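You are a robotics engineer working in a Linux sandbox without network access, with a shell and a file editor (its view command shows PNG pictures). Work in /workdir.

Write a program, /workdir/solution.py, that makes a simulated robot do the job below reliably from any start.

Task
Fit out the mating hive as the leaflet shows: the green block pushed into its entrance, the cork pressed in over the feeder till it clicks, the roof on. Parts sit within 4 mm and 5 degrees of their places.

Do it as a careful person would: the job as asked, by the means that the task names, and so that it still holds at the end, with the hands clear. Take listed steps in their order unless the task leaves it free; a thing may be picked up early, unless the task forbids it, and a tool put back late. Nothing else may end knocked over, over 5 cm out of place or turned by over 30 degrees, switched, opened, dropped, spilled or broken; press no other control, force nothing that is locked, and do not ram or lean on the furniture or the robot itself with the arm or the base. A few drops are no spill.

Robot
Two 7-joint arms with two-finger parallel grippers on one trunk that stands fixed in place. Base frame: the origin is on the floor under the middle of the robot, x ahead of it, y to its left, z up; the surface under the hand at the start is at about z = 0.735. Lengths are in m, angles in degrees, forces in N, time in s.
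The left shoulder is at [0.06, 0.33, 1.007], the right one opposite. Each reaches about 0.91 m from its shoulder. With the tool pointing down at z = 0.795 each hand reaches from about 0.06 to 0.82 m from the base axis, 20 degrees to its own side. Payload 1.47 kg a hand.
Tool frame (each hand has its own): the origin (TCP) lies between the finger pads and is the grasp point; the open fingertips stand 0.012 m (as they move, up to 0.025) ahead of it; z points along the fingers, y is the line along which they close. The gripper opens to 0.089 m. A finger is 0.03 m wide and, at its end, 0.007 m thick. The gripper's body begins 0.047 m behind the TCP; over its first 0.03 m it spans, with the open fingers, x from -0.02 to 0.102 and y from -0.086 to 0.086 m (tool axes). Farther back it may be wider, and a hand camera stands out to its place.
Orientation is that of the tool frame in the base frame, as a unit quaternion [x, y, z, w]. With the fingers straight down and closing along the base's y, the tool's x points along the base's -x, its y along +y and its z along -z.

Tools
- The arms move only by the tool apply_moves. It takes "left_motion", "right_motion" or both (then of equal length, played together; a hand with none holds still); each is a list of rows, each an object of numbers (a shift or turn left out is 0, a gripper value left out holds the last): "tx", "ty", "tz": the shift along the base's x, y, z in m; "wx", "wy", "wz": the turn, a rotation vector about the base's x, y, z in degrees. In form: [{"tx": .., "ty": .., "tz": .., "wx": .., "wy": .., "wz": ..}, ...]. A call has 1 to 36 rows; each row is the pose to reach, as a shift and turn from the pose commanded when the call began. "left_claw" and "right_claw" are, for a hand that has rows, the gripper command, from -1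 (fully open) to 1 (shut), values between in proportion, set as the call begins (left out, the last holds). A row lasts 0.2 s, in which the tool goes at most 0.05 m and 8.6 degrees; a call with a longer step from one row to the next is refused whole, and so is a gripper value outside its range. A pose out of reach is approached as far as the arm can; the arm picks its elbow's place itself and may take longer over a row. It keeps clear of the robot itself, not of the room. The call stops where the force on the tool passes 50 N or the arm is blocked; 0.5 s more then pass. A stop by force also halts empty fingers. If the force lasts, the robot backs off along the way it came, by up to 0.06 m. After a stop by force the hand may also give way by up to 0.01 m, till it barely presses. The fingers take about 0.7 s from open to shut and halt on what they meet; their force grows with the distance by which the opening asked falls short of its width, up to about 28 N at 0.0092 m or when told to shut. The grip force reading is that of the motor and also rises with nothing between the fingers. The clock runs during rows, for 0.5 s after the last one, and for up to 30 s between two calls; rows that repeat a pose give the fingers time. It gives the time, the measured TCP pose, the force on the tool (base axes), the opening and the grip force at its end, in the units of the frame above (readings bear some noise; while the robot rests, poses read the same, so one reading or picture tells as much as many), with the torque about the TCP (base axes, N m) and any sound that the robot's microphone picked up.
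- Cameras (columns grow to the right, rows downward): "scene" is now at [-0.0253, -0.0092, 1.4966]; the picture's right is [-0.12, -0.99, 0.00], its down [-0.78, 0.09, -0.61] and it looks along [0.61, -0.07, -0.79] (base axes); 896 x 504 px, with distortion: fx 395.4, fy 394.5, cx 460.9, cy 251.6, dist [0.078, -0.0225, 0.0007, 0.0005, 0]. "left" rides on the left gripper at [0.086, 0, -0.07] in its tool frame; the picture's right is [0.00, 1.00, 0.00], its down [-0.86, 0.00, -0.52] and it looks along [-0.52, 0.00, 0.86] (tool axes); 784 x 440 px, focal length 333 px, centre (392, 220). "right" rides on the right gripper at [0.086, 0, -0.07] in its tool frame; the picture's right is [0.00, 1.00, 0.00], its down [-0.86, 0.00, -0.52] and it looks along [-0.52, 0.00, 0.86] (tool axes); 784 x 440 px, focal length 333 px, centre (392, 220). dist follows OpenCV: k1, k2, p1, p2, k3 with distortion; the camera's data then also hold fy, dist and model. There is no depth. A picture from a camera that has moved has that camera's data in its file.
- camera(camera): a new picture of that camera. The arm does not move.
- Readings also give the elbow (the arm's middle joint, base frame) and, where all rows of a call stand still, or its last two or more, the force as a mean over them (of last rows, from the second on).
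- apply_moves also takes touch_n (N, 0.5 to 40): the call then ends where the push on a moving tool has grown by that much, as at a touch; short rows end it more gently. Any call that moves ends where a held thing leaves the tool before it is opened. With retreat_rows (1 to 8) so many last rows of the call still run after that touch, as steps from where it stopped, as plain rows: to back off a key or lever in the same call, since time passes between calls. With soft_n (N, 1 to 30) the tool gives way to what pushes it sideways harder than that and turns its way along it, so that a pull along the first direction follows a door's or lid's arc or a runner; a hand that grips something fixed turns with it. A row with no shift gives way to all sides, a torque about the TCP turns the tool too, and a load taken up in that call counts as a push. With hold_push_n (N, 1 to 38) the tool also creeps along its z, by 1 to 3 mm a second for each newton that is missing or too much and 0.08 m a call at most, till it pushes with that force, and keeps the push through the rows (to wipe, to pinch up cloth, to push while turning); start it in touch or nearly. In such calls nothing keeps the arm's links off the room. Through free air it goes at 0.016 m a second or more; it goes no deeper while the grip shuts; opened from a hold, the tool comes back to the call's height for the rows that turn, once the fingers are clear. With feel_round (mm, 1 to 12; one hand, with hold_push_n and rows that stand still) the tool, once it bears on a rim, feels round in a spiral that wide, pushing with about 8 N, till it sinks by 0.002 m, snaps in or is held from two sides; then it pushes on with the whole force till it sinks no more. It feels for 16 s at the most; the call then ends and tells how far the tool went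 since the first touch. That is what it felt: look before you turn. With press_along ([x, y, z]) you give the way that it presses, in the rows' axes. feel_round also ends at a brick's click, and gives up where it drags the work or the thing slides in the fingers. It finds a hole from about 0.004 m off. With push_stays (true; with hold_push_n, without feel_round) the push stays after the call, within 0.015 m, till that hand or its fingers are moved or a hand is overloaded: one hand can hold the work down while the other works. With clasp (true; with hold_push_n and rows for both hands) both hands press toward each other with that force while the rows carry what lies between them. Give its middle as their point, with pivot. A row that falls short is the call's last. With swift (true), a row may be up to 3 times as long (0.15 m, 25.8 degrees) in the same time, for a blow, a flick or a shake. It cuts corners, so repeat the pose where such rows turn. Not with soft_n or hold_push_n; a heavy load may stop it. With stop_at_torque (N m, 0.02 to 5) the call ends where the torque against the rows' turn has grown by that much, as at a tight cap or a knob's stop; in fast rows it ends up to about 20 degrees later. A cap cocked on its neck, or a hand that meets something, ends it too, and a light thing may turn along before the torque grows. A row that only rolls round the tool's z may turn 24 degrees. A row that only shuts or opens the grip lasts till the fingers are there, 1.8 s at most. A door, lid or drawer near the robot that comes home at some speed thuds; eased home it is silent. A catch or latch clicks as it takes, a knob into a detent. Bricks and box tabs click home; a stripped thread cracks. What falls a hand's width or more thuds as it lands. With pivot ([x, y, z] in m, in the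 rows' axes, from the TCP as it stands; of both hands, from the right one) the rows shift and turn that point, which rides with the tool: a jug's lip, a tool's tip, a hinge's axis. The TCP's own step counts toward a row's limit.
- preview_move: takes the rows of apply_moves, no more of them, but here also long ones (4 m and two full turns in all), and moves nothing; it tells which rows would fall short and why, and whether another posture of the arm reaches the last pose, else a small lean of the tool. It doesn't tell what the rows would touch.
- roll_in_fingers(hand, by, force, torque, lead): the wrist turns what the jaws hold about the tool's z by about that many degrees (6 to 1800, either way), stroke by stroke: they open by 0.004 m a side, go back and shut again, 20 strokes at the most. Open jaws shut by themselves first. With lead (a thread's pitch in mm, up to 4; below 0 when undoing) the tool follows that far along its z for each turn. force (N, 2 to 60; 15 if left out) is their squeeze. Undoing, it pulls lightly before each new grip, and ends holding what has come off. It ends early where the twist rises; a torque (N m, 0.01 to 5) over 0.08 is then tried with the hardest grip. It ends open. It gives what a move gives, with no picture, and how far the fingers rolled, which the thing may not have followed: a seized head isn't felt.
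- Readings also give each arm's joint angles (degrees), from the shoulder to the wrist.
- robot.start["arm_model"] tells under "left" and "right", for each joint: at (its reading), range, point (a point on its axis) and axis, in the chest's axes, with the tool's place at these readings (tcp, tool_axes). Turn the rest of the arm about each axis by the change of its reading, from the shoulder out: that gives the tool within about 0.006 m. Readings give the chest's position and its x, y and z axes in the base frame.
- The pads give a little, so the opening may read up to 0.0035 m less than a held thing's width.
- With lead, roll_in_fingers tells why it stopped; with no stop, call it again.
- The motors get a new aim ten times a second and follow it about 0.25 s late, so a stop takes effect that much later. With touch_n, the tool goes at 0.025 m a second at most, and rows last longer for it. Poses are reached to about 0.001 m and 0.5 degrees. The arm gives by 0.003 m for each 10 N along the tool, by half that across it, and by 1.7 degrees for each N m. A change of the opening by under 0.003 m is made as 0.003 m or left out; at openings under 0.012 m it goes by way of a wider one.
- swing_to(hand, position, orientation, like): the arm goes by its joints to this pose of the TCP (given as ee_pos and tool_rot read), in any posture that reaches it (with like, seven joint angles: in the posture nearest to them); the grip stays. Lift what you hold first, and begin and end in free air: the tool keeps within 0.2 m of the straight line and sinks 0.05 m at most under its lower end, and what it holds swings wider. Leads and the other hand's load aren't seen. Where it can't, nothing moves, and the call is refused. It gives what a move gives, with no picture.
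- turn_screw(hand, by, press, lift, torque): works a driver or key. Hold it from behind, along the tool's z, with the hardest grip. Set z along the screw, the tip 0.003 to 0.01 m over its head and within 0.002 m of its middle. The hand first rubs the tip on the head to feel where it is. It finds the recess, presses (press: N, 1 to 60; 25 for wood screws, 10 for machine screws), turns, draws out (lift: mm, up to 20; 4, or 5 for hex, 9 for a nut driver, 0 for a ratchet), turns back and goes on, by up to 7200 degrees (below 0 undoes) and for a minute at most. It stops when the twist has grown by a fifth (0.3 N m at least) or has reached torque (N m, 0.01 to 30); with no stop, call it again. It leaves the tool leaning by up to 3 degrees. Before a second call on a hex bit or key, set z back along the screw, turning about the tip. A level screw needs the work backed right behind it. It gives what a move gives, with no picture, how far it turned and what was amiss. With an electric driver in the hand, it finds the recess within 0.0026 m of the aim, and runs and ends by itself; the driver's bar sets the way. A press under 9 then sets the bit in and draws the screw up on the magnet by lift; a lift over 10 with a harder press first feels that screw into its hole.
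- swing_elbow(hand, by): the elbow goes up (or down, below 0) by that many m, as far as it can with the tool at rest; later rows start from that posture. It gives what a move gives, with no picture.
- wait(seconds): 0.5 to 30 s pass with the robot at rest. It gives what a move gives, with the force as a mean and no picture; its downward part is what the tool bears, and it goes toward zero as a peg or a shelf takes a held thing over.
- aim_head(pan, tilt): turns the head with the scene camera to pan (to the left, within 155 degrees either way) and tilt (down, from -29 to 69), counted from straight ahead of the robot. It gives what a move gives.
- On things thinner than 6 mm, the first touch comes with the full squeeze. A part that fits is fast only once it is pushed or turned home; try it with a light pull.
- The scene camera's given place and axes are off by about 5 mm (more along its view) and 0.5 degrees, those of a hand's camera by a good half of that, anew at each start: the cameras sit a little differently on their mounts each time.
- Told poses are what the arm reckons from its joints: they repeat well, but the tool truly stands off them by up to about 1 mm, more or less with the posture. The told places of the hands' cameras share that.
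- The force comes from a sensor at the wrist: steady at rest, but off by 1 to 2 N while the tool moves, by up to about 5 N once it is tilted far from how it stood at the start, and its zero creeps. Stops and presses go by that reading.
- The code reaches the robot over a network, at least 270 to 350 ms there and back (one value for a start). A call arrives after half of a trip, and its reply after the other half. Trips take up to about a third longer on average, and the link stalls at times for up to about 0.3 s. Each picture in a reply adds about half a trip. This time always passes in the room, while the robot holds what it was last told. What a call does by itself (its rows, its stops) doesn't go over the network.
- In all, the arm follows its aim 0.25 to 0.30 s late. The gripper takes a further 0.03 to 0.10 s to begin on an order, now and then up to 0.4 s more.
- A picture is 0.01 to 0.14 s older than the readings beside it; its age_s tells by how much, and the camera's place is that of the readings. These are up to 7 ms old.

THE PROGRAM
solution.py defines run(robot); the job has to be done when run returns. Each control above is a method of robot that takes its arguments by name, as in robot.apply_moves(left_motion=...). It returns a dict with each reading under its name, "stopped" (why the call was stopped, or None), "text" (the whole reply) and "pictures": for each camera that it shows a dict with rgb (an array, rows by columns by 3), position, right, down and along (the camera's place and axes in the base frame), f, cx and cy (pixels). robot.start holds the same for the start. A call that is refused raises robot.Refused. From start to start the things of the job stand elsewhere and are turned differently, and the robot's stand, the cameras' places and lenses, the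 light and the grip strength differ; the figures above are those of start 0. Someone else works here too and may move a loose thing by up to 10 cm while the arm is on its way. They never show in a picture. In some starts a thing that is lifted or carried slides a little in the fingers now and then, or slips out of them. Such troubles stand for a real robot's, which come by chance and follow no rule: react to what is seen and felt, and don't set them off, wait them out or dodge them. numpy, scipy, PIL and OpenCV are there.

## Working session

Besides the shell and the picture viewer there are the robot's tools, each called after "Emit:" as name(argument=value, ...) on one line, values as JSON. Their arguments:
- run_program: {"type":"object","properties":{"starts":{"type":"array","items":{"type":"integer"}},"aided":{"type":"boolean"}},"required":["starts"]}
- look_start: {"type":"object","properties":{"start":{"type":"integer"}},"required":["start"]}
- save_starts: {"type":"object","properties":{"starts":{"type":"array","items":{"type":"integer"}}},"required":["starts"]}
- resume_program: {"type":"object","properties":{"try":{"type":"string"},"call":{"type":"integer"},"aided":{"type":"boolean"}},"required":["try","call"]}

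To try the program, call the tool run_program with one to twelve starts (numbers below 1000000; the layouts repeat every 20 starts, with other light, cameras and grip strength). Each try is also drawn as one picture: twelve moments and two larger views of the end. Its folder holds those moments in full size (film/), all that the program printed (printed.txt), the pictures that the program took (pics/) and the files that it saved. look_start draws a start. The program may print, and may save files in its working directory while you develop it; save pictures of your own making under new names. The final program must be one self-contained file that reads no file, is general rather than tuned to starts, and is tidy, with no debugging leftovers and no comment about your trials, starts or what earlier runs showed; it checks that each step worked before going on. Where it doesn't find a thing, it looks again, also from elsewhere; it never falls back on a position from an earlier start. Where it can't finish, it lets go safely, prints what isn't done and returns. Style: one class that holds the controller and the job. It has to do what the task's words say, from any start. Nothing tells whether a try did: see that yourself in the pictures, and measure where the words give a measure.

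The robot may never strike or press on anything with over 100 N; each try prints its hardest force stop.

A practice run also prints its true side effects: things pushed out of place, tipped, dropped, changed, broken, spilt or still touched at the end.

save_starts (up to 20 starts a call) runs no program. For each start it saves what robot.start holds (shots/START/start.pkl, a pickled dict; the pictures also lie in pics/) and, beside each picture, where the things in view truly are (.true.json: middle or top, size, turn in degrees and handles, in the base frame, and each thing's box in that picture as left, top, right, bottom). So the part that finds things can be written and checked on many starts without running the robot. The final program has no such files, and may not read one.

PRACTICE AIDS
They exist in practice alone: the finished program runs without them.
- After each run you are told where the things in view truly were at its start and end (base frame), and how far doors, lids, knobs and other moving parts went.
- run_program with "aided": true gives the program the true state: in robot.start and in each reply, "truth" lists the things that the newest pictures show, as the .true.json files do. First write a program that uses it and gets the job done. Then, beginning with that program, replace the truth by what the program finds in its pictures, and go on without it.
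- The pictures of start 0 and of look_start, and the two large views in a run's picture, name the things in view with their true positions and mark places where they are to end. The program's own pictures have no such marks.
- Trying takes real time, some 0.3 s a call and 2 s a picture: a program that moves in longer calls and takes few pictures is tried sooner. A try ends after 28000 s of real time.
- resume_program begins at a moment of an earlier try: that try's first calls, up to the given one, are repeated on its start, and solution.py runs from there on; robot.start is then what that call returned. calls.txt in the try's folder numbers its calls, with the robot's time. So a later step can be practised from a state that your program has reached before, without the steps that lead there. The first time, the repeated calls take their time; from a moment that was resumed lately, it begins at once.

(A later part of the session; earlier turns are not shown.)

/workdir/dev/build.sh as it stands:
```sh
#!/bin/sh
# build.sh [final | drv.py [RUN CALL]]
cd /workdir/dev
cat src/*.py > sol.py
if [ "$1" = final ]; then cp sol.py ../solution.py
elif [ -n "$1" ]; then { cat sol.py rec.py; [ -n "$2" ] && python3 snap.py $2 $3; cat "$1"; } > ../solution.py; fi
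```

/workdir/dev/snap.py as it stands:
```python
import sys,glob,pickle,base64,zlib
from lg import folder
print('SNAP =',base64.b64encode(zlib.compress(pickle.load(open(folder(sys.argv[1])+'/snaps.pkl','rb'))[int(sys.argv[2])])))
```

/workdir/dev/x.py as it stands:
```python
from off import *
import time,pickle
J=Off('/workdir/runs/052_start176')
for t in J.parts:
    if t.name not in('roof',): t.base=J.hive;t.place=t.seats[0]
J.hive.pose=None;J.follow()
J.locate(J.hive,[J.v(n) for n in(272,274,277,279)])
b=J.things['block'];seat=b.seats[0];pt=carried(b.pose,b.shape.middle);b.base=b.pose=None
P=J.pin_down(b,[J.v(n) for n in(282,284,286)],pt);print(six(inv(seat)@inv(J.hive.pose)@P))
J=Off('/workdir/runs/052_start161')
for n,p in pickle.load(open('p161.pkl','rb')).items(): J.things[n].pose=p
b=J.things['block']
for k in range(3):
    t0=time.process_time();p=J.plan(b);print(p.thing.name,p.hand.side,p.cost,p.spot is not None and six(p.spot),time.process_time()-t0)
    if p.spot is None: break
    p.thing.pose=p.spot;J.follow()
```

```bash
cd /workdir/dev && wc -l src/*.py && cat src/50_job.py
```

```text
   135 src/10_geometry.py
   131 src/20_shapes.py
   464 src/30_vision.py
   217 src/40_reach.py
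   974 src/50_job.py
  1921 total
# ---------------------------------------------------------------- the job

Setback = RuntimeError
# Rounds of views straight down: the camera's x, its way out from the middle of the table, and its heading.
OVERVIEWS = ([(470, 265, 0), (580, 265, -20)], [(500, 0, -20), (680, 150, -10)], [(380, 480, 20), (600, 480, 10)])
SURE = 0.72
CELLS = np.pad(pixel_grid((100, -900), (900, 700), 10), ((0, 0), (0, 0), (0, 1)), constant_values=TABLE)


class HiveFitter:
    """Controls both arms and works through the leaflet."""

    def __init__(self, robot):
        self.robot = robot
        self.things = make_things()
        self.parts = [thing for thing in self.things.values() if thing.seats]
        self.hive, self.rack, self.leaflet = (self.things[name] for name in ("hive", "rack", "leaflet"))
        self.hands = [Record(side=side, out=out, offset=np.zeros(3), mount=np.eye(4), holds=None, doubts=False)
                      for side, out in (("left", 1), ("right", -1))]
        self.balances = {camera: colour_balance(picture) for camera, picture in robot.start["pictures"].items()}
        self.ground = None
        self.snags = []
        self.clicked = False
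        self.take_in(robot.start)
        for hand in self.hands:
            hand.aim = hand.pose

    # ---- readings and motion

    def take_in(self, reply):
        """Notes a reply's readings. A hand's `offset` brings them in line with its camera's pose."""
        self.reply = reply
        self.clicked |= any(sound in str(reply.get("heard")) for sound in ("snap", "click"))
        for hand in self.hands:
            hand.elbow_roll = abs(reply[f"{hand.side}_joint angles"][2])
            hand.told = 1000 * np.array(reply[f"{hand.side}_ee_pos"])
            hand.opening = 1000 * reply[f"{hand.side}_grip_width"]
            hand.force = np.array(reply[f"{hand.side}_contact_force"])
            hand.pose = pose(hand.told + hand.offset,
                             Rotation.from_quat(reply[f"{hand.side}_tool_rot"]).as_rotvec(degrees=True))
        self.follow()

    def follow(self):
        """Lets held things go with their hand, and the others with what they sit in."""
        for hand in self.hands:
            if hand.holds:
                hand.holds.pose = hand.pose @ inv(hand.grasp)
        for thing in self.parts:
            if thing.base:
                thing.pose = None if thing.base.pose is None else thing.base.pose @ thing.place

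    def other(self, hand):
        return self.hands[hand is self.hands[0]]

    def holder(self, thing):
        return next((hand for hand in self.hands if hand.holds is thing), None)

    def move(self, hand, path, opening=None, step=40.0, pause=0, **options):
        """Takes the tool through a list of poses. Tells whether it got to the last one."""
        start = pose(hand.offset) @ hand.aim
        poses = [start] * pause
        for a, b in zip([start] + path, path):
            distance, angle = apart(a, b)
            count = max(1, int(np.ceil(max(distance / step, angle / 8))))
            poses += [between(a, b, k / count) for k in range(1, count + 1)]
        if opening is not None:
            options[f"{hand.side}_claw"] = float(np.clip(1 - 2 * opening / OPEN, -1, 1))
        arrived = True
        while poses and arrived:
            count = next((k for k, p in enumerate(poses) if k == 36 or apart(start, p)[1] > 170), len(poses))
            rows = [np.r_[(p - start)[:3, 3] / 1000, turn_of(p @ inv(start))].tolist() for p in poses[:count]]
            options[f"{hand.side}_motion"] = [dict(zip(("tx", "ty", "tz", "wx", "wy", "wz"), row)) for row in rows]
            self.take_in(self.robot.apply_moves(**options))
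            sent, end, poses = [start] + poses[:count], poses[count - 1], poses[count:]
            load = norm(hand.force)
            arrived = not self.reply["stopped"] and near(hand.pose, end, 5 + load, 3 + load / 8)
            if self.reply["stopped"] and "touch_n" in options:
                end = nearest_on(sent, hand.pose)
            elif not arrived:
                end = hand.pose
            start, hand.aim = end, pose(-hand.offset) @ end
            self.check_grip(hand)
        return arrived

    def nudge(self, hand, way, **options):
        """Shifts the tool from where it was last told to be."""
        return self.move(hand, [pose(hand.offset + way) @ hand.aim], **options)

    def set_fingers(self, hand, opening):
        self.move(hand, [], opening, pause=1)

    def sink(self, hand, goal, touch=4.0, step=5.0):
        """Goes gently to a pose. Tells whether it got there without touching anything."""
        return self.move(hand, [goal], step=step, touch_n=touch)

    def swing(self, hand, goal):
        """Goes to a pose by the joints, ending with the elbow up."""
        like = [-hand.out * bearing(hand.side, goal), 0, 0, 110, 0, 70, hand.out * twist(hand.side, goal)]
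        try:
            self.take_in(self.robot.swing_to(
                hand=hand.side, position=((goal[:3, 3] - hand.offset) / 1000).tolist(),
                orientation=Rotation.from_matrix(goal[:3, :3]).as_quat().tolist(), like=list(map(float, like))))
        except self.robot.Refused:
            return False
        hand.aim = pose(-hand.offset) @ hand.pose
        return near(hand.pose, goal, 8, 4)

    def cruising(self, tool, load=None, grasp=None):
        """The same pose, high enough for the hand and its load to pass over everything, even a lost thing."""
        tops = [carried(t.pose, t.shape.corners)[:, 2].max() for t in self.obstacles(load, self.leaflet)]
        tops += [TABLE + RIM + np.ptp(t.shape.corners[:, 2]) for t in self.things.values()
                 if t.pose is None and t.last is not None]
        low = carried(tool, hand_corners())[:, 2].min() - 3
        if load:
            low = min(low, carried(tool @ inv(grasp), load.shape.corners)[:, 2].min())
        return raised(tool, max(0, max(tops + [TABLE + RIM]) + 15 - low))

    def above(self, hand, tool):
        return self.cruising(tool, hand.holds, hand.holds and hand.grasp)

    def rise(self, hand):
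        goal = self.above(hand, pose(hand.offset) @ hand.aim)
        if goal[2, 3] > hand.pose[2, 3] + 2:
            self.move(hand, [goal], step=20)

    def travel(self, hand, goal, opening=None):
        """Rises, crosses over with the wrist rolling the way that it can, and sinks to the goal."""
        self.rise(hand)
        start, end = self.above(hand, hand.pose), self.above(hand, goal)
        roll = np.diff([twist(hand.side, tool) + bearing(hand.side, tool) for tool in (start, end)])[0]
        path = []
        for share in np.linspace(0, 1, int(max(apart(start, end)[0] / 36, abs(roll) / 7)) + 2)[1:-1]:
            tool = self.above(hand, spun(between(start, spun(end, -roll), share), roll * share))
            inward = pose(5 * unit((SHOULDERS[hand.side] - tool[:3, 3]) * (1, 1, 0)))
            while stretch(hand.side, tool) > 636:
                tool = inward @ tool
            path.append(tool)
        pause = max(0, 3 - len(path)) if opening is not None and abs(opening - hand.opening) > 5 else 0
        if not self.move(hand, path + [end] * (1 + pause), opening):
            if norm(hand.force) > 8:
                raise Setback("the hand met something on its way")
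            self.nudge(hand, (0, 0, 60))
            if not (self.swing(hand, raised(end, 50)) and self.move(hand, [end])):
                raise Setback("the arm doesn't get there")
        if end[2, 3] > goal[2, 3] + 0.3 and not self.sink(hand, goal):
            raise self.snag(goal, "the hand met something on its way down")

    def park(self, hand):
        """Takes an empty hand out of the way, with its elbow up; a loaded one waits over the table."""
        rest = shifted(330, 530 * hand.out, 1080) @ turned(z=180) @ DOWN
        if hand.holds:
            rest = pose((420, 330 * hand.out, TABLE), turn_of(hand.pose))
            rest = self.above(hand, spun(rest, 180 - heading(rest)))
        if not near(hand.pose, rest, 20, 20):
            self.travel(hand, rest, None if hand.holds else OPEN)
        if hand.elbow_roll > 40 and not hand.holds:
            self.swing(hand, rest)

    def check_grip(self, hand):
        """Notices a thing that has left the fingers."""
        told = "left the tool" in str(self.reply["stopped"])
        if hand.holds and (told or hand.opening < max(hand.grip.width - 6, 0.6)):
            lost, hand.holds, hand.doubts = hand.holds, None, False
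            raise self.lose(lost, f"the {lost.name} slipped out of the fingers")

    def lose(self, thing, reason, fallen=True):
        """Forgets where a thing is, and gives the setback."""
        thing.last, thing.fallen = carried(thing.pose, thing.shape.middle), fallen and bool(thing.seats)
        thing.pose = thing.base = None
        self.follow()
        return Setback(reason)

    def snag(self, tool, reason, weight=1):
        """Notes a tool pose that didn't work, so that plans keep away from it, and gives the setback."""
        self.snags += [tool] * weight
        return Setback(reason)

    # ---- seeing

    def view_of(self, camera, picture):
        view = make_view(picture, *self.balances[camera])
        for hand in self.hands:
            if hand.side == camera:
                view.pose = view.told @ hand.mount
                hand.pose = view.told @ inv(CAMERA)
                hand.offset = hand.pose[:3, 3] - hand.told
                hand.lens = dict(focal=view.focal, centre=view.centre, size=view.size)
                view.hiders = [(finger_shape(round(hand.opening)), hand.pose)]
        self.follow()
        return view

    def look(self, camera):
        return self.view_of(camera, self.robot.camera(camera=camera)["pictures"][camera])

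    def look_from(self, hand, tool):
        """The hand's view from a pose. A part that it holds is measured on the way."""
        self.travel(hand, tool, None if hand.holds else OPEN)
        view = self.look(hand.side)
        if hand.holds:
            self.observe_held(view, hand)
        return view

    def glimpses(self, hand, tools):
        """The view from the first of these poses and, while more are asked for, from two that differ from it."""
        return (self.look_from(hand, tool) for tool in islice(distinct(tools, 70, 50), 3))

    def obstacles(self, *but):
        """The things whose poses are known, without the given ones and what sits in them."""
        return [t for t in self.things.values()
                if t.pose is not None and not any(b is not None and (t is b or t.base is b) for b in but)]

    def past_things(self, view, *but):
        """The view with all known things, but for the given ones, as hiders."""
        return changed(view, hiders=view.hiders + [(t.shape, t.pose) for t in self.obstacles(*but)])

    def whole(self, thing):
        """The shape of a thing together with the parts that sit in it."""
        inner = [(colour, carried(part.place, corners))
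                 for part in self.parts if part.base is thing for colour, corners in part.solids]
        return make_shape(thing.solids + inner, 4) if inner else thing.shape

    def calibrate(self, hand, views):
        """Finds how the camera sits on its hand from the outline of the open fingers."""
        solids = finger_solids(OPEN)
        pads = make_shape([s for k, s in enumerate(solids) if k % 5 < 3], 1.0)
        links = make_shape([s for k, s in enumerate(solids) if k % 5 >= 3])

        def fitted(start, rounds):
            tool = changed(unknown(inv(CAMERA), (3, 3, 3, 0.4, 0.4, 0.4)), pose=start)
            for reaches in rounds:
                sightings = [(changed(v, hiders=[(links, v.pose @ tool.pose)]), pads, [tool]) for v in views]
                tool.count = sum(found.count for found in adjust([tool], sightings, reaches))
            return tool

        best = inv(CAMERA)
        for across, along, rounds in ((3, (-9, -3, 3, 9), [(22, 16), (10, 5), (3, 2)]),
                                      (1, (-2, 0, 2), [(4, 3), (2,)])):
            fits = [fitted(shifted(x, 0, z) @ best, rounds) for x in (-across, 0, across) for z in along]
            best = max(fits, key=lambda fit: fit.count).pose
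        hand.mount = inv(best @ CAMERA)
        for view in views:
            view.pose = view.told @ hand.mount

    def search(self, view, thing):
        """The best match for a thing standing anywhere on the table in this view, or None."""
        shape, view = self.whole(thing), self.past_things(view, thing)
        starts = standing_poses(view, shape, thing.colour, range(0, 360 // len(thing.turns), 10))
        results = [match([view], shape, start) for start in starts]
        if results and len(thing.turns) == 1 and thing.grips:
            results = [right_way_round([view], shape, best_of(results))]
        return best_of([r for r in results if r.share > 0.48 and r.colour > 0.45 and r.shown > 0.1 and r.count > 20])

    def confirm(self, view, thing):
        """The match for a thing close to where it is thought to be, or None."""
        shape, views = self.whole(thing), [self.past_things(view, thing)]
        result = match(views, shape, thing.pose, reaches=(6, 3, 2, 2))
        if result.share < 0.7:
            result = best_of([result, match(views, shape, thing.pose, reaches=(24, 12, 6, 3, 2))])
        if thing.name == "board":
            result = right_way_round(views, shape, result)
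        return result if result.share * result.colour > 0.27 and result.count > 20 else None

    def put(self, thing, where):
        """Notes a thing's new pose; of those that look the same, the one nearest to the old pose."""
        old = where if thing.pose is None else thing.pose
        thing.pose = min((where @ turned(z=turn) for turn in thing.turns), key=lambda p: apart(p, old)[1])
        if thing.base:
            thing.place = inv(thing.base.pose) @ thing.pose
        self.follow()

    def observe(self, hand, thing, tools):
        """Brings a thing's pose up to date from the first of these poses from which it can be made out."""
        may_lie = bool(thing.base) or thing.fallen
        for view in self.glimpses(hand, tools):
            result = self.confirm(view, thing)
            if not may_lie and not (result and result.share > SURE):
                result = best_of([result, self.search(view, thing)])
            if result:
                return self.put(thing, result.pose)
        raise self.lose(thing, f"the {thing.name} isn't where it was", may_lie)

    def observe_held(self, view, hand):
        """Measures how the part lies between the fingers, where it may have slid down and swung.

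        Of a frame and the block only the slide can be told, and the excluder is too thin even for that.
        """
        shape, view = hand.holds.shape, self.past_things(view, hand.holds)
< truncated lines 294-687 >
...n other things on its way up."""
        part, others = hand.holds, self.obstacles(hand.holds)
        points = np.vstack([carried(part.pose, part.shape.points),
                            carried(hand.pose, finger_shape(round(hand.grip.width)).points)])

        def rubbing(shift):
            way = [(*shift * share, 1) for share in (0.3, 0.6, 1)] + [(*shift, z) for z in (6, 15, 30, 60, 90)]
            return norm(shift) / 5 + sum(4 - room(points + p, t.shape, t.pose, 4) for p in way for t in others)

        ways = [turned(z=yaw_of(part.pose) + yaw)[:2, 0] for yaw in range(0, 360, 45)]
        shift = min((size * way for size in (0, 6, 12, 24) for way in ways), key=rubbing)
        if shift.any():
            self.nudge(hand, (*shift, 0.5), step=2)

    def let_go(self, hand):
        hand.holds, hand.doubts = None, False
        self.set_fingers(hand, hand.grip.width + 5)
        self.move(hand, [approach(pose(hand.offset) @ hand.aim, hand.grip)], step=8)
        self.rise(hand)

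    def line_up(self, hand, base, place):
        """Brings the held part above a place in the hive or the rack, checking both by sight."""
        for _ in range(3):
            goal = self.above(hand, base.pose @ place @ hand.grasp)
            self.observe(hand, base, self.peeks(hand, goal))
            if near(goal, self.above(hand, base.pose @ place @ hand.grasp), 10, 4):
                return
            if base is self.hive and self.seat_cost(hand, hand.holds, place, self.picks(hand.holds)[0].grip) == np.inf:
                break
        raise Setback(f"the {hand.holds.name} can't be lined up")

    def look_again(self, hand, base):
        """Renews the poses of the held part and its goal from close by, as far as they show."""
        view = self.look(hand.side)
        self.observe_held(view, hand)
        result = self.confirm(view, base)
        if result and near(result.pose, base.pose, 6, 3):
            self.put(base, result.pose)

    def jiggle(self, hand):
        """Circles with a light push, wider and wider, till a part that rests on an edge sinks. Tells if it did."""
        start, angles = pose(hand.offset) @ hand.aim, np.radians(np.arange(0, 541, 30))
        for radius in (1.8, 3.0, 4.2):
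            circle = [shifted(radius * np.cos(a), radius * np.sin(a), -2.2) @ start for a in angles]
            self.move(hand, circle + [raised(start, -2.2)] * 2)
            if hand.pose[2, 3] < start[2, 3] - 1.3:
                return True
        return False

    def lower_into(self, hand, base, place):
        """Lowers the held part till it rests in its place, feeling about for the way in."""
        part = hand.holds
        for _ in range(2):
            self.line_up(hand, base, place)
            self.travel(hand, self.above(hand, base.pose @ place @ hand.grasp))
            if part.name.startswith("frame") and self.sink(hand, base.pose @ raised(place, 32) @ hand.grasp):
                self.look_again(hand, base)
            goal = base.pose @ place @ hand.grasp
            self.move(hand, [raised(goal, hand.pose[2, 3] - goal[2, 3])], step=10)
            for _ in range(4):
                if self.sink(hand, raised(goal, -9), 3.5, 3.5):
                    break
                if hand.pose[2, 3] - goal[2, 3] < part.slack:
                    return self.let_go(hand)
                if not self.jiggle(hand):
                    break
        hand.doubts = True
        raise self.snag(goal, f"the {part.name} doesn't go into its place")

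    def slide_block(self, hand, seat):
        """Sets the block on the landing board, lets it settle flat and slides its tongue into the entrance."""
        before = shifted(y=-22) @ seat
        self.line_up(hand, self.hive, seat)
        self.travel(hand, self.hive.pose @ raised(before, 6) @ hand.grasp)
        self.look_again(hand, self.hive)
        self.move(hand, [self.hive.pose @ raised(before, 4) @ hand.grasp], step=3)
        in_air = self.sink(hand, self.hive.pose @ raised(before, -6) @ hand.grasp, 2, 1.2)
        if in_air or hand.holds.pose[2, 3] > (self.hive.pose @ seat)[2, 3] + 5:
            hand.doubts = True
            raise Setback("the block doesn't come to rest on the landing board")
        self.set_fingers(hand, hand.grip.width + 5)
        self.set_fingers(hand, 0)
        self.nudge(hand, 23 * self.hive.pose[:3, 1], step=2)
        self.let_go(hand)

    def push_block(self, hand, seat):
        """Pushes the block home from behind with shut fingers, if there is room for that."""
        block = self.things["block"]
        gap = (seat - inv(self.hive.pose) @ block.pose)[1, 3]
        back = pose(-(gap + 8) * self.hive.pose[:3, 1])
        ends = [self.hive.pose @ seat @ grip.tool for grip in grips((0, -33, 17), 0, 0, 0, (-8, -16, -22, 15, 22, 30))]
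        costs = [self.effort(hand, [end, back @ end], self.cruising(back @ end), 0, self.obstacles(block))
                 + apart(end, hand.pose)[1] / 30 for end in ends]
        if min(costs) == np.inf:
            return
        end = ends[np.argmin(costs)]
        self.travel(hand, back @ end, 0)
        self.move(hand, [end], step=1.5)
        self.nudge(hand, -6 * self.hive.pose[:3, 1], step=3)
        block.pose = self.hive.pose @ seat

    def press_cork(self, hand, seat):
        """Presses the cork down with shut fingers, harder and harder till it clicks."""
        top = self.hive.pose @ seat @ shifted(z=24)
        tools = [top @ turned(z=yaw) @ DOWN @ turned(y=tilt) @ shifted(x=12 * np.sign(tilt), z=-fingertip(0))
                 for yaw in range(0, 360, 30) for tilt in (0, 12, 24)]
        tool = min(tools, key=lambda t: lean(t) / 6 + apart(t, hand.pose)[1] / 90
                   + self.effort(hand, [raised(t, 6)], raised(t, 60), 0, self.obstacles()))
        self.travel(hand, raised(tool, 25), 0)
        rest = hand.force
        if self.sink(hand, raised(tool, -6), 3, 2):
            raise Setback("the cork isn't in the hole")
        pressing = True
        while pressing and not self.clicked and norm(hand.force - rest) < 47 and hand.pose[2, 3] > tool[2, 3] - 12:
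            pressing = self.nudge(hand, (0, 0, -1.5 if norm(hand.force - rest) > 32 else -4), step=2)
        self.nudge(hand, (0, 0, 50), step=8)

    def inspect(self, hand, part, seat):
        """Looks at a part that has been let go in the hive, and gives its pose there."""
        for view in self.glimpses(hand, self.viewpoints(hand, part, raised(hand.pose, -35))):
            hive = self.confirm(view, self.hive)
            if hive:
                self.put(self.hive, hive.pose)
            result = match_near_seat([self.past_things(view, part)], part, part.pose, self.hive.pose @ seat)
            if result.share >= 0.3:
                part.pose = result.pose
                return inv(self.hive.pose) @ part.pose
        raise self.lose(part, f"the {part.name} didn't stay in the hive")

    def drive_home(self, hand, block, seat):
        """Looks at the block in the entrance and pushes it in as far as it goes. Gives its pose in the hive."""
        place = self.inspect(hand, block, seat)
        for _ in range(3):
            if near(place, seat, 1.8, 3) or abs((place - seat)[0, 3]) > 5:
                break
            self.push_block(hand, seat)
            before, place = place, self.inspect(hand, block, seat)
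            if near(place, before, 1.5, 5):
                break
        return place

    def fit_cork(self, hand, cork, seat):
        """Puts the cork into the board's hole and presses it; the click tells that it is home."""
        board = self.things["board"]
        place, self.clicked = board.place @ inv(board.seats[0]) @ seat, False
        self.lower_into(hand, self.hive, place)
        for _ in range(3):
            if not self.clicked and near(self.inspect(hand, cork, place), place, 6, 181):
                self.press_cork(hand, place)
        if not self.clicked:
            raise self.lose(cork, "the cork doesn't click")
        return place

    def fit(self, hand, seat):
        """Puts the held part into its seat and checks that it sits there."""
        part = hand.holds
        if part.name == "block":
            self.slide_block(hand, seat)
            place = self.drive_home(hand, part, seat)
        elif part.name == "cork":
            place = seat = self.fit_cork(hand, part, seat)
        else:
            self.lower_into(hand, self.hive, seat)
            place = self.inspect(hand, part, seat)
        if not self.accept(part, place, seat):
            raise self.lose(part, f"the {part.name} doesn't sit right")

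    def accept(self, part, place, seat):
        """Notes a part as fitted if this pose in the hive is close enough to its seat. Tells whether it is."""
        place = raised(place, max(0, (seat - place)[2, 3]))
        cocked = part.aside and np.ptp(carried(place, box(100, 60, [0]))[:, 2]) > 4
        if near(place, seat, 3.5, 4) and not cocked:
            part.base, part.place, part.fitted = self.hive, place, True
        return part.fitted

    def found_in_seat(self, part):
        """Whether a part that had got lost has turned up right in its seat. The cork would still need its click."""
        found = part.fallen and part.name != "cork" and part.pose is not None and self.hive.pose is not None
        return found and any(self.accept(part, inv(self.hive.pose) @ part.pose, seat) for seat in part.seats)

    def set_down(self, hand, base, spot):
        """Sets the held part down on the table or in a slot, or slides the held hive."""
        thing = hand.holds
        if thing is self.hive:
            self.move(hand, [spot @ hand.grasp], step=8)
            self.let_go(hand)
            self.observe(hand, thing, self.viewpoints(hand, thing, hand.pose))
        elif base:
            place = inv(base.pose) @ spot
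            self.lower_into(hand, base, place)
            thing.base, thing.place, thing.fallen = base, place, bool(slant(spot) > 10)
            self.follow()
        else:
            self.look_from(hand, self.above(hand, spot @ hand.grasp))
            goal = spot @ hand.grasp
            self.travel(hand, self.above(hand, goal))
            in_air = self.sink(hand, raised(goal, 8), 3) and self.sink(hand, raised(goal, -12), 1.5, 1.5)
            if in_air or not near(hand.pose, goal, 18, 5):
                raise self.snag(goal, f"the {thing.name} can't be set down there", 2)
            self.let_go(hand)
            thing.pose, thing.fallen = spot, thing.name in RACK_PLACES or bool(slant(spot) > 10)

    def drag(self, hand, part, grip, spot):
        """Slides a part to a spot with the fingertips pressed on it."""
        tool = part.pose @ grip.tool
        self.travel(hand, raised(tool, 12), grip.opening)
        if self.sink(hand, raised(tool, -12), 3, 2) or not near(hand.pose, tool, 9, 5):
            raise self.snag(tool, f"the {part.name} doesn't lie as it seemed to")
        self.move(hand, [raised(spot @ grip.tool, (hand.pose - tool)[2, 3])], step=6, pause=4, hold_push_n=6)
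        self.nudge(hand, (0, 0, 30), step=10)
        hand.aim, part.pose = pose(-hand.offset) @ hand.pose, spot

    def carry_out(self, plan):
        self.park(self.other(plan.hand))
        if plan.hand.elbow_roll > 60 and not plan.hand.holds:
            self.park(plan.hand)
        if plan.grip.width is None:
            self.drag(plan.hand, plan.thing, plan.grip, plan.spot)
        elif plan.hand.holds or self.take(plan.hand, plan.thing, plan.grip):
            if plan.spot is None:
                self.fit(plan.hand, plan.seat)
            else:
                self.set_down(plan.hand, plan.base, plan.spot)

    def install(self, part):
        """Works on a part till it is fitted; after a setback it looks over the table and plans anew."""
        self.snags, setbacks, unsure = [], 0, self.ground is None
        for _ in range(30):
            try:
                if unsure:
                    self.survey()
                unsure = False
                if not self.found_in_seat(part):
                    self.carry_out(self.plan(part))
            except (Setback, self.robot.Refused) as trouble:
                setbacks, unsure = setbacks + 1, True
                if setbacks == 10:
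                    raise
                print(f"Trying again: {trouble}.")
            if part.fitted:
                return
        raise Setback(f"the {part.name} can't be brought to the hive")

    def check_block(self):
        """Sees to the block once more: it sits loosely, and may have worked out while the hive was filled."""
        block = self.things["block"]
        hand = min(self.hands, key=lambda hand: norm(block.pose[:3, 3] - SHOULDERS[hand.side]))
        block.base, block.fitted, block.fallen = None, False, True
        with suppress(Setback, self.robot.Refused):
            self.park(self.other(hand))
            self.accept(block, self.drive_home(hand, block, block.seats[0]), block.seats[0])
        with suppress(Setback, self.robot.Refused):
            if not block.fitted:
                self.install(block)

    def order_notches(self):
        """Gives the notches farthest from the rack to the first frames, so the nearer stay free to pass them on."""
        frames = [part for part in self.parts if part.name.startswith("frame")]
        seats = sorted((f.seats for f in frames), key=lambda s: -apart(self.hive.pose @ s[0], self.rack.pose)[0])
        for frame, frame_seats in zip(frames, seats):
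            frame.seats = frame_seats

    def clear_off(self, hand):
        """Sets down what a hand still holds, if need be right where it is, and takes the hand away."""
        with suppress(Setback, self.robot.Refused):
            if hand.holds and hand.holds.seats and self.hive.pose is not None:
                for plan in islice(self.parking_plans(hand.holds, self.picks(hand.holds)), 1):
                    self.set_down(hand, plan.base, plan.spot)
        with suppress(Setback, self.robot.Refused):
            if hand.holds:
                self.sink(hand, raised(hand.pose, TABLE - hand.pose[2, 3]))
                self.let_go(hand)
        with suppress(Setback, self.robot.Refused):
            self.park(hand)

    def run(self):
        try:
            for part in self.parts:
                if part.name == "frame 1":
                    self.order_notches()
                if part.name == "roof":
                    self.check_block()
                if not part.fitted:
                    self.install(part)
        except Exception as trouble:  # Whatever it was, the hands have to let go and clear off.
            print(f"Stopped: {trouble}.")
        for hand in sorted(self.hands, key=lambda hand: not hand.holds):
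            self.clear_off(hand)
        if not all(part.fitted for part in self.parts):
            print(f"Not fitted: {', '.join(part.name for part in self.parts if not part.fitted)}.")


def run(robot):
    HiveFitter(robot).run()
```

```bash
cd /workdir/dev && sed -n 292,500p src/50_job.py
```

```text
        if hand.holds.name == "excluder":
            spread, drops = (0.01, 0.5, 0.01, 0.3, 0.01, 0.3), [0]
        elif hand.holds.name in (*RACK_PLACES, "block") and not hand.grip.slanted:
            spread = (0.5, 0.5, 3, 0.3, 0.01, 0.3)
        options = []
        for drop in drops:
            slide = unknown(shifted(z=drop), spread)
            chain = [inv(view.pose) @ hand.pose @ plumb, slide, inv(hand.grasp @ plumb)]
            share = adjust([slide], [(view, shape, chain)], (9, 4, 2))[0].share
            share += adjust([unknown(np.eye(4), ANYHOW)], [(view, ends, chain)], [2])[0].share / 2
            options.append((share - abs(slide.pose[2, 3]) / 100, slide.pose))
        hand.grasp = hand.grasp @ plumb @ inv(plumb @ max(options, key=lambda option: option[0])[1])
        self.follow()

    def can_hover(self, hand, tool):
        """Whether the hand reaches this pose, and has room there with what it holds."""
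        part = hand.holds
        return (strain(hand.side, tool) < np.inf and self.spare_room(tool, OPEN, self.obstacles(part)) >= 0
                and not (part and self.crowded(part.shape, tool @ inv(hand.grasp), 12, part)))

    def vantages(self, hand, point, back=0):
        """The poses within reach from which the hand's camera looks at a point from close by, or from farther back."""
        tools = [self.cruising(pose(point, (0, 0, yaw)) @ raised(DOWN, 60) @ shifted(x=back) @ turned(y=tilt))
                 for yaw in range(0, 360, 30) for tilt in (0, 20)]
        return [tool for tool in tools if self.can_hover(hand, tool)]

    def viewpoints(self, hand, thing, tool):
        """The poses from which a thing shows well from close by, those most like the given one first."""
        tool = self.cruising(raised(tool, 60))
        tools = sorted(self.vantages(hand, carried(thing.pose, thing.shape.middle)), key=lambda t: apart(t, tool)[1])
        if strain(hand.side, tool) < np.inf or not tools:
            tools.insert(0, tool)
        if thing.name == "excluder":  # Seen from beyond its ends, its shiny edges mislead.
            tools = [t for t in tools if abs((inv(thing.pose) @ t @ CAMERA)[1, 3]) < 51] or tools
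        views = [Record(pose=t @ CAMERA, hiders=[(finger_shape(round(OPEN)), t)], **hand.lens) for t in tools]
        doubts = [vagueness(self.past_things(view, thing), thing.shape, thing.pose, FLAT) for view in views]
        return [t for t, doubt in zip(tools, doubts) if doubt <= 2.2 * min(doubts)]

    def peeks(self, hand, tool):
        """The poses, at this one or beside it, from which the camera sees past the held part; the best come first."""
        aside = hand.holds.aside
        sides = sorted((self.above(hand, tool @ shifted(y=way * (aside or 100))) for way in (-1, 1)),
                       key=lambda side: strain(hand.side, side) + norm(side[:2, 3] - SHOULDERS[hand.side][:2]) / 100)
        free = [side for side in sides if self.can_hover(hand, side)]
        return (free or sides[:1]) if aside else [tool] + free

    def overview(self, hand, x, out, turn):
        """A view straight down from high above the table."""
        camera = shifted(x, out * hand.out - 75, 1240) @ turned(z=180 + turn * hand.out) @ DOWN @ turned(z=90)
        return self.look_from(hand, camera @ inv(CAMERA))

    def survey(self):
        """Looks over the table, from more places if need be, till the pose of every thing is known."""
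        first = self.ground is None
        views = {hand.side: [self.view_of(hand.side, self.robot.start["pictures"][hand.side])] if first else []
                 for hand in self.hands}
        for hand in self.hands:
            self.park(hand)
        scene = self.look("scene")
        sought = [t for t in self.things.values() if t is not self.leaflet and not t.base and not self.holder(t)
                  and (t.grips or t.pose is None)]
        for viewpoints in OVERVIEWS:
            for hand in self.hands:
                if not hand.holds:
                    self.park(self.other(hand))
                    views[hand.side] += [self.overview(hand, *viewpoint) for viewpoint in viewpoints]
                    if first:
                        self.calibrate(hand, views[hand.side])
            for thing in sought:
                self.locate(thing, views["left"] + views["right"])
            for thing in sought:
                if thing.pose is None and thing.last is not None and thing.seats:
                    self.hunt(thing, views["left"] + views["right"])
            sought = [thing for thing in sought if thing.pose is None]
            if not sought:
                break
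        if self.leaflet.pose is None:
            self.locate_leaflet([scene] + views["left"] + views["right"])
        if first:
            self.chart_ground(views["left"] + views["right"])

    def chart_ground(self, views):
        """Maps where things may be set down: among the things and on the bare wood beside them."""
        corners = np.vstack([carried(t.pose, t.shape.corners)[:, :2] for t in self.obstacles()])
        sides = ConvexHull(corners).equations
        among = np.max(CELLS[..., :2] @ sides[:, :2].T + sides[:, 2], axis=-1) < 20
        pixels = [project(view, carried(inv(view.pose), CELLS)) for view in views]
        wood = np.max([likeness(tint_of(sample(view, p)) - view.cast, "table") * inside(view, p)
                       for view, p in zip(views, pixels)], axis=0)
        beside = (cv2.blur(wood, (3, 3)) > 0.75) & (np.abs(CELLS[..., 0] - corners[:, 0].min() - 150) < 150)
        self.ground = 10 * cv2.distanceTransform((among | beside).astype(np.uint8), cv2.DIST_L2, 5)

    def locate_leaflet(self, views):
        rough = find_leaflet(views)
        if rough is not None:
            sheet = unknown(rough, (15, 15, 0.1, 0.1, 0.1, 3))
            adjust([sheet], [(self.past_things(view), self.leaflet.shape, [inv(view.pose), sheet]) for view in views],
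                   (14, 8, 4))
            self.leaflet.pose = sheet.pose

    def locate(self, thing, views):
        """Finds a thing where it was, or standing elsewhere. One that no view could show keeps its pose."""
        result = None
        if thing.pose is not None:
            result = best_of(r for r in (self.confirm(view, thing) for view in views) if r and r.share > 0.5)
            shown = max(colour_match(self.past_things(view, thing), thing.shape, thing.pose)[1] for view in views)
            if not result and shown < 0.3:
                return
        if not thing.fallen and not (result and result.share > SURE):
            result = best_of([result] + [self.search(view, thing) for view in views])
        if result:
            self.put(thing, result.pose)
        elif thing.pose is not None:
            self.lose(thing, "", thing.fallen)

    def hunt(self, part, overviews):
        """Finds a part that may lie anyhow, from close by at the likeliest places."""
        overviews = [self.past_things(view) for view in overviews]
        close, far = ([pose(carried(where, part.shape.middle))
                       for where in tumbled_poses(overviews, part.shape, part.last, radius)] for radius in (200, 900))
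        # Lying flat, the feeder shows where its mouth is only from aside.
        back, rolls = (110, (-135, -45, 45, 135)) if part.name == "feeder" else (0, (-90, 0, 90))
        for place in islice(distinct(close[:1] + [pose(part.last)] + far, 70, 1), 4):
            point = np.r_[place[:2, 3], TABLE + 50]
            hand = min(self.hands, key=lambda h: norm(point - SHOULDERS[h.side]) + 1000 * bool(h.holds))
            tools = self.vantages(hand, point, back)
            if not tools:
                continue
            self.park(self.other(hand))
            views = [self.look_from(hand, min(tools, key=lambda t: abs(twist(hand.side, t) - roll) + lean(t)))
                     for roll in rolls]
            part.pose = self.pin_down(part, views, point)
            if part.pose is not None:
                return

    def pin_down(self, part, views, point):
        """The pose near a point, in any attitude, that several close views bear out for a part; or None."""
        for base in (self.hive, self.rack):
            result = base.pose is not None and best_of(self.confirm(view, base) for view in views)
            if result and near(result.pose, base.pose, 6, 3):
                self.put(base, result.pose)
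        views = [self.past_things(view) for view in views]
        seats = [self.hive.pose @ seat for seat in part.seats if self.hive.pose is not None]
        starts = tumbled_poses(views, part.shape, point, 140) + seats[:1] + [slot for _, slot in self.free_slots(part)]

        def merit(result):
            return result.count * result.share * result.colour

        results = [match(views, part.shape, start, ANYHOW, (14, 8, 4, 2)) for start in starts]
        for result in sorted(results, key=merit)[-2:]:
            results += [match(views, part.shape, start, ANYHOW) for start in look_alikes(part, result.pose)]
        best = max(results, key=merit, default=None)
        if not (best and best.share > 0.45 and best.colour > 0.55 and best.count > 60):
            return None
        right_way = {"feeder": web_right_way, "excluder": slots_right_way, "cork": plug_right_way}.get(part.name)
        where = right_way(views, part.shape, best.pose) if right_way else best.pose
        for seat in seats:
            if near(where, seat, 6, 10):
                return match_near_seat(views, part, where, seat).pose
        return match(views, part.shape, where, ANYHOW, (4, 2)).pose if part.name == "feeder" else where

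    # ---- planning

    @staticmethod
    def spare_room(tool, opening, obstacles):
        """The room that the hand has to spare in this pose; below 0 it is too near something."""
        spare = 8.0
        for points, margin in ((finger_shape(round(opening)).points, 0.8), (wrist_points(), 4)):
            points = carried(tool, points)
            spare = min([spare, points[:, 2].min() - TABLE - margin]
                        + [room(points, t.shape, t.pose, 14) - margin for t in obstacles])
            if spare < 0:
                break
        return spare

    def effort(self, hand, tools, top, opening, obstacles):
        """The cost of working in these tool poses after coming down from `top`; infinite where it can't be done."""
        snags = sum(any(near(snag, tool, 20, 12) for tool in tools) for snag in self.snags)
        cost, spare = max(strain(hand.side, tool) for tool in tools + [top]) + (0, 4, np.inf)[min(snags, 2)], np.inf
        for tool in tools:
            if cost == np.inf or spare < 0:
                return np.inf
            spare = min(spare, self.spare_room(tool, opening, obstacles))
        return cost + 2 / (1 + spare) if spare >= 0 else np.inf

    def pick_cost(self, hand, thing, where, grip):
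        """The cost of taking a thing at `where`, or of setting it down there."""
        tool = where @ grip.tool
        if strain(hand.side, tool) == np.inf:
            return np.inf
        around = self.obstacles(thing) + [Record(shape=self.whole(thing), pose=where)]
        top = self.cruising(approach(tool, grip), thing, grip.tool)
        return (tool[2, 1] / 0.3) ** 2 + self.effort(hand, [tool, approach(tool, grip)], top, grip.opening, around)

    def seat_cost(self, hand, part, seat, grip):
        where = self.hive.pose @ seat
        before = where @ shifted(y=-22) if part.name == "block" else raised(where, 25)
        if (grip.slanted or strain(hand.side, where @ grip.tool) == np.inf
                or self.crowded(part.shape, before, 4, part, self.hive)):
            return np.inf
        top = self.cruising(before @ grip.tool, part, grip.tool)
        return self.effort(hand, [where @ grip.tool, before @ grip.tool], top, grip.width + 5, self.obstacles(part))

    def crowded(self, shape, where, margin, *but):
        """Whether a shape in this pose comes within a margin of the known things, but for the given ones."""
        points = carried(where, shape.points)
        return any(room(points, t.shape, t.pose) < margin or room(carried(t.pose, t.shape.points), shape, where, 1) < 0
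                   for t in self.obstacles(*but))
```

```bash
cd /workdir/dev && sed -n 500,690p src/50_job.py; grep -n "def match_near_seat" -A16 src/30_vision.py
```

```text
    def to_edge(self, points):
        """How far the outermost of the points lies within the charted ground."""
        cells = np.round((np.atleast_2d(points) - CELLS[0, 0])[:, 1::-1] / 10)
        return self.ground[tuple(np.clip(cells, 0, np.array(self.ground.shape) - 1).astype(int).T)].min()

    def picks(self, thing, handles=None):
        """The ways to take a thing as it lies, the best first."""
        holder = self.holder(thing)
        if holder:
            return [Record(hand=holder, grip=changed(holder.grip, tool=holder.grasp), cost=0.0)]
        found = [Record(hand=hand, grip=grip, cost=grip.cost + self.pick_cost(hand, thing, thing.pose, grip))
                 for hand, grip in product(self.hands, handles or thing.grips + thing.rescue * thing.fallen)]
        return sorted((pick for pick in found if pick.cost < np.inf), key=lambda pick: pick.cost)

    def direct_plan(self, part, picks):
        """The best of the picks with which the part can go into the hive, with its seat; or None."""
        best = None
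        for pick, seat in product(picks, part.seats):
            if best and pick.cost > best.cost - 0.5:
                break
            cost = pick.cost + self.seat_cost(pick.hand, part, seat, pick.grip)
            if cost < (best.cost if best else np.inf):
                best = Record(thing=part, hand=pick.hand, grip=pick.grip, seat=seat, spot=None, cost=cost)
        return best

    def free_slots(self, part):
        """The empty places for a frame or the excluder in the rack and in the hive, as (base, pose)."""
        places = [(base, place) for name in RACK_PLACES if name[:5] == part.name[:5]
                  for base, place in ((self.rack, RACK_PLACES[name]), (self.hive, self.things[name].seats[0]))]
        return [(base, base.pose @ place) for base, place in places if base.pose is not None
                and not any(near(base.pose @ place, t.pose, 15, 181) for t in self.obstacles(part))]

    def table_spots(self, part, rest):
        """The poses, turned as `rest`, in which a part can lie on the open table; the handiest come first."""
        corners = carried(rest, part.shape.corners - part.shape.middle)
        rest = raised(rest, TABLE - corners[:, 2].min()) @ pose(-part.shape.middle)
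        cells, to_edge = CELLS[::4, ::4, :2].reshape(-1, 2), self.ground[::4, ::4].ravel()
        way = norm(cells - self.hive.pose[:2, 3], axis=1) + norm(cells - (400, 0), axis=1)
        order = np.argsort(way - 3 * np.minimum(to_edge, 120))
        cells = cells[order][to_edge[order] > np.ptp(corners[:, :2], axis=0).min() / 2 + 10]
        spots = (shifted(*cell) @ turned(z=yaw) @ rest for cell in cells for yaw in range(0, 360, 45))
        return (spot for spot in spots
                if self.to_edge(carried(spot, part.shape.corners)) and not self.crowded(part.shape, spot, 20, part))

    def parking_places(self, part, picks, rest):
        """Where a part can be set down, turned as `rest`: the base, the pose and the picks that are fit for it."""
        middle, thin = pose(part.shape.middle), part.name == "excluder"
        square = [pick for pick in picks if not (pick.grip.slanted or pick.hand.doubts or slant(rest) > 1)]
        for (base, slot), turn in product(self.free_slots(part), part.turns):
            if base is self.rack or not thin:
                yield base, slot @ turned(z=turn) @ middle @ rest @ inv(middle), picks if thin else square
        if not thin:
            yield from ((None, spot, picks) for spot in islice(self.table_spots(part, rest), 240))

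    def parking_plans(self, part, picks, rest=np.eye(4)):
        """For each free slot and spot, the best of the picks with which a part can be set down, turned as `rest`."""
        picks = [pick for pick in picks if lean(rest @ pick.grip.tool) < MOST_LEAN][:20]
        for base, spot, able in self.parking_places(part, picks, rest) if picks else []:
            risk = 0 if base else 4 * (part.name in RACK_PLACES) + max(0, 120 - self.to_edge(spot[:3, 3])) / 20
            plans = [Record(thing=part, hand=p.hand, grip=p.grip, base=base, spot=spot,
                            cost=p.cost + risk + self.pick_cost(p.hand, part, spot, p.grip)) for p in able]
            yield from [plan for plan in sorted(plans, key=lambda plan: plan.cost)[:1] if plan.cost < np.inf]

    def relay_plan(self, part, picks, onward, rest=np.eye(4)):
        """How to set a part down, turned as `rest`, where one of the onward picks can take it over; or None."""
        onward = [pick for pick in onward if lean(rest @ pick.grip.tool) < MOST_LEAN]
        options = []
        for plan in self.parking_plans(part, picks, rest) if onward else []:
            plan.cost += min(p.cost + self.pick_cost(p.hand, part, plan.spot, p.grip) for p in onward)
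            if plan.cost < np.inf:
                options.append(plan)
            if len(options) == 10:
                break
        return min(options, key=lambda plan: plan.cost, default=None)

    def all_picks(self, grips):
        return [Record(hand=hand, grip=grip, cost=grip.cost) for hand, grip in product(self.hands, grips)]

    def part_plan(self, part):
        """How to bring a part into the hive, or else to a spot from which it can go there; or None."""
        picks = self.picks(part)
        onward = (self.direct_plan(part, [pick]) for pick in self.all_picks(part.grips))
        return self.direct_plan(part, picks) or self.relay_plan(part, picks, filter(None, onward))

    def righting_plan(self, part):
        """How to stand a held or fallen part upright, or else lay it on its side or its head on the way there."""
        picks = self.picks(part)
        plan, goals = next(self.parking_plans(part, picks), None), [np.eye(4)]
        for rests in (part.sides, [turned(x=180)]):
            onward = self.all_picks(g for g in part.rescue if any(lean(goal @ g.tool) < MOST_LEAN for goal in goals))
            plan = plan or next(filter(None, (self.relay_plan(part, picks, onward, rest) for rest in rests)), None)
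            goals = rests
        return plan

    def slide_plan(self, thing, part):
        """The least slide of the hive, or of the fallen part itself, after which the part can be handled; or None."""
        picks, middle = self.picks(thing, thing.drags), pose(thing.shape.middle)
        steps, turns = range(-125, 126, 25), [0] + [way * t for t in (14, 28, 45, 65, 90, 130, 175) for way in (1, -1)]
        moves = sorted(product(steps, steps, turns), key=lambda move: norm(np.divide(move, (45, 45, 28))))
        for move in moves[1:] if picks else []:
            way = [spun(shifted(x, y) @ thing.pose @ middle, turn) @ inv(middle)
                   for x, y, turn in np.outer((1, 0.8, 0.6, 0.4, 0.2), move)]
            ends = [laid_flat(thing.shape, where) if thing.drags else where for where in way[:2]]
            if (not self.to_edge(carried(ends[0], thing.shape.corners)) or self.crowded(thing.shape, ends[0], 8, thing)
                    or any(self.crowded(thing.shape, raised(where, 4), 2, thing) for where in way[1:])):
                continue
            able = (p for p in picks if all(self.pick_cost(p.hand, thing, where, p.grip) < np.inf for where in way))
            pick = next(able, None)
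            if pick and all(self.can_handle(part, thing, end) for end in ends):
                return Record(thing=thing, hand=pick.hand, grip=pick.grip, base=None, spot=ends[0], cost=pick.cost)
        return None

    def clearing_plan(self, part):
        """How to put away another part that is in a hand, or that stands in the way of this one; or None."""
        loose = [t for t in self.obstacles(part) if t.seats and not t.base]
        hindering = (t for t in loose if near(t.pose, part.pose, 250, 181) and self.can_handle(part, t, None))
        for other in [t for t in loose if self.holder(t)] or hindering:
            plans = (p for p in self.parking_plans(other, self.picks(other)) if not near(p.spot, part.pose, 130, 181))
            for plan in islice(plans, 10):
                if self.holder(other) or self.can_handle(part, other, plan.spot):
                    return plan
        return None

    def can_handle(self, part, thing, where):
        """Whether there would be a plan for the part if a thing were in this pose, or gone."""
        here, thing.pose = thing.pose, where
        self.follow()
        plan = self.part_plan(part) or part.fallen and self.righting_plan(part)
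        thing.pose = here
        self.follow()
        return bool(plan)

    def plan(self, part):
        """The next move for a part: into the hive, to a better spot or out of the hand; or a move that makes room."""
        missing = [t.name for t in (self.hive, self.rack, part) if t.pose is None]
        if missing:
            raise Setback(f"the {missing[0]} can't be found")
        holder, plan = self.holder(part), None
        if holder or not any(hand.holds for hand in self.hands):
            plan = holder and holder.doubts and self.righting_plan(part) or self.part_plan(part)
            if not plan and (holder or part.fallen):
                plan = self.righting_plan(part)
            if not plan and not holder:
                plan = part.fallen and part.drags and self.slide_plan(part, part) or self.slide_plan(self.hive, part)
        plan = plan or not holder and self.clearing_plan(part)
        if not plan:
            raise Setback(f"there is no room to fit the {part.name}")
        return plan

    # ---- handling

    def take(self, hand, thing, grip):
        """Looks at a thing from above and, unless it lies otherwise than planned, closes the fingers on it."""
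        planned = thing.pose
        self.observe(hand, thing, self.viewpoints(hand, thing, planned @ grip.tool))
        if len(thing.turns) > 2:
            thing.pose = thing.pose @ turned(z=yaw_of(inv(thing.pose) @ planned))
        if not near(thing.pose, planned, 6, 4):
            return False
        goal = thing.pose @ grip.tool
        entry = approach(goal, grip)
        self.travel(hand, entry if norm((entry - goal)[:2, 3]) > 1 else self.above(hand, goal), grip.opening)
        if not self.sink(hand, goal, step=2.0 if grip.slanted else 5.0) and not near(hand.pose, goal, 2.5, 3):
            self.move(hand, [raised(entry, max(0, hand.pose[2, 3] - goal[2, 3]))], step=10)
            raise self.snag(goal, f"the fingers met something on their way to the {thing.name}")
        self.set_fingers(hand, 0)
        if not max(grip.width - 5, 0.6) < hand.opening < grip.width + 3:
            self.set_fingers(hand, grip.opening)
            self.move(hand, [entry], step=10)
            self.snags.append(goal)
            raise self.lose(thing, f"the fingers missed the {thing.name}", thing.fallen or bool(thing.base))
        off = inv(goal) @ hand.pose
        hand.holds, hand.grip = thing, grip
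        hand.grasp = grip.tool @ pose(off[:3, 3] * (1, 0, 1), turn_of(off) * (0, 1, 0))
        loose, thing.base, thing.fallen = thing.fallen or thing.name == "block", None, False
        if loose:
            self.work_free(hand)
        return True

    def work_free(self, hand):
        """Draws the held part sideways where it would rub on other things on its way up."""
        part, others = hand.holds, self.obstacles(hand.holds)
        points = np.vstack([carried(part.pose, part.shape.points),
                            carried(hand.pose, finger_shape(round(hand.grip.width)).points)])

        def rubbing(shift):
            way = [(*shift * share, 1) for share in (0.3, 0.6, 1)] + [(*shift, z) for z in (6, 15, 30, 60, 90)]
            return norm(shift) / 5 + sum(4 - room(points + p, t.shape, t.pose, 4) for p in way for t in others)

        ways = [turned(z=yaw_of(part.pose) + yaw)[:2, 0] for yaw in range(0, 360, 45)]
304:def match_near_seat(views, part, where, seat):
305-    """The match for a part in its seat, unless the pictures speak clearly for a pose beside it or askew."""
306-    results = [match(views, part.shape, seat, SEATED, (5, 3, 2, 2)),
307-               match(views, part.shape, raised(where, (seat - where)[2, 3]), BESIDE, (16, 8, 4, 2)),
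308-               match(views, part.shape, where, ANYHOW, (20, 10, 5, 2))]
309-    bottom = carried(seat, part.shape.corners)[:, 2].min()
310-    results = results[:2] + [r for r in results[2:] if carried(r.pose, part.shape.corners)[:, 2].min() > bottom - 3]
311-    result = next(r for r in results if r.count >= 0.8 * max(r.count for r in results))
312-    return right_way_round(views, part.shape, result) if part.name == "board" else result
313-
314-
315-def quarter_turns(shape, where):
316-    """The four poses in which a shape with square broad faces has the same outline."""
317-    return [where @ pose(shape.middle, (turn, 0, 0)) @ pose(-shape.middle) for turn in range(0, 360, 90)]
318-
319-
320-def look_alikes(part, where):
```

```bash
cd /workdir/dev && sed -i 's/if near(where, seat, 6, 10):/if near(where, seat, 12, 30):/' src/50_job.py && ./build.sh && export OMP_NUM_THREADS=1 OPENBLAS_NUM_THREADS=1 && ./r.sh x.py
```

```text
[0.4 1.0 -0.0 | 0.1 -0.0 0.0]
feeder right 1.0267397518357635 [380.0 20.0 735.0 | 0.0 0.0 0.0] 21.976638314
block right 6.455573073406532 [380.0 180.0 735.0 | -0.0 -0.0 -135.0] 2.932444488999991
block right 2.530672739601994 False 0.8813069800000051
```

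```bash
cd /workdir/dev && ./build.sh final && cd .. && python3 -c "import solution" && awk 'length>120' solution.py | wc -l; grep -ci truth solution.py; wc -l solution.py; cp solution.py dev/final_v53.py; rm -rf dev/src_v53; cp -r dev/src dev/src_v53
```

```text
0
0
1921 solution.py
```

Emit:
run_program(starts=[161,176])

```text
start 161: the program ran to its end; ended at 716 s after 291 calls; force stops 0; side effects: none; picture: runs/053_start161/film.png
truly, at the start (base frame, m): hive box middle [0.518, -0.163, 0.798], turned -97.0 degrees; wax frame middle [0.53, 0.244, 0.801], turned -90.0 degrees; wax frame middle [0.53, 0.202, 0.801], turned -90.0 degrees; wax frame middle [0.53, 0.16, 0.801], turned -90.0 degrees; wax frame middle [0.53, 0.118, 0.801], turned -90.0 degrees; queen excluder middle [0.53, 0.072, 0.796], turned -90.0 degrees; feeder tub middle [0.375, 0.103, 0.786], turned -157.0 degrees; entrance block middle [0.565, 0.006, 0.746], turned -20.0 degrees; crown board middle [0.332, -0.162, 0.747], turned -95.0 degrees; hive roof middle [0.484, -0.431, 0.776], turned 0.0 degrees; cork middle [0.45, 0.001, 0.747], turned 114.0 degrees
truly, at the end (base frame, m): hive box middle [0.514, -0.182, 0.798], turned -96.0 degrees; entrance block middle [0.466, -0.143, 0.758], turned -95.0 degrees; crown board middle [0.534, -0.184, 0.865], turned -96.0 degrees; hive roof middle [0.533, -0.184, 0.888], turned -96.0 degrees; cork middle [0.527, -0.26, 0.865], turned 130.0 degrees
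Trying again: the fingers missed the block.
Trying again: the roof slipped out of the fingers.

start 176: the program ran to its end; ended at 583 s after 236 calls; force stops 0; side effects: none; picture: runs/053_start176/film.png
truly, at the start (base frame, m): hive box middle [0.577, -0.115, 0.798], turned -180.0 degrees; wax frame middle [0.58, 0.194, 0.801], turned -90.0 degrees; wax frame middle [0.58, 0.152, 0.801], turned -90.0 degrees; wax frame middle [0.58, 0.11, 0.801], turned -90.0 degrees; wax frame middle [0.58, 0.068, 0.801], turned -90.0 degrees; queen excluder middle [0.58, 0.022, 0.796], turned -90.0 degrees; feeder tub middle [0.407, 0.288, 0.786], turned -8.0 degrees; entrance block middle [0.499, 0.283, 0.746], turned 11.0 degrees; crown board middle [0.36, -0.193, 0.747], turned -91.0 degrees; hive roof middle [0.538, -0.484, 0.776], turned 78.0 degrees; cork middle [0.473, 0.168, 0.747], turned -89.0 degrees; hive leaflet middle [0.828, -0.208, 0.868], turned -84.0 degrees
truly, at the end (base frame, m): hive box middle [0.579, -0.138, 0.798], turned 153.0 degrees; wax frame middle [0.553, -0.147, 0.803], turned -27.0 degrees; wax frame middle [0.584, -0.162, 0.803], turned -27.0 degrees; wax frame middle [0.614, -0.178, 0.803], turned -27.0 degrees; wax frame middle [0.644, -0.194, 0.803], turned -27.0 degrees; queen excluder middle [0.529, -0.135, 0.798], turned -27.0 degrees; feeder tub middle [0.502, -0.121, 0.798], turned -27.0 degrees; entrance block middle [0.633, -0.108, 0.758], turned 153.0 degrees; crown board middle [0.57, -0.155, 0.865], turned 153.0 degrees; hive roof middle [0.57, -0.155, 0.888], turned 153.0 degrees; cork middle [0.501, -0.12, 0.865], turned -24.0 degrees
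```

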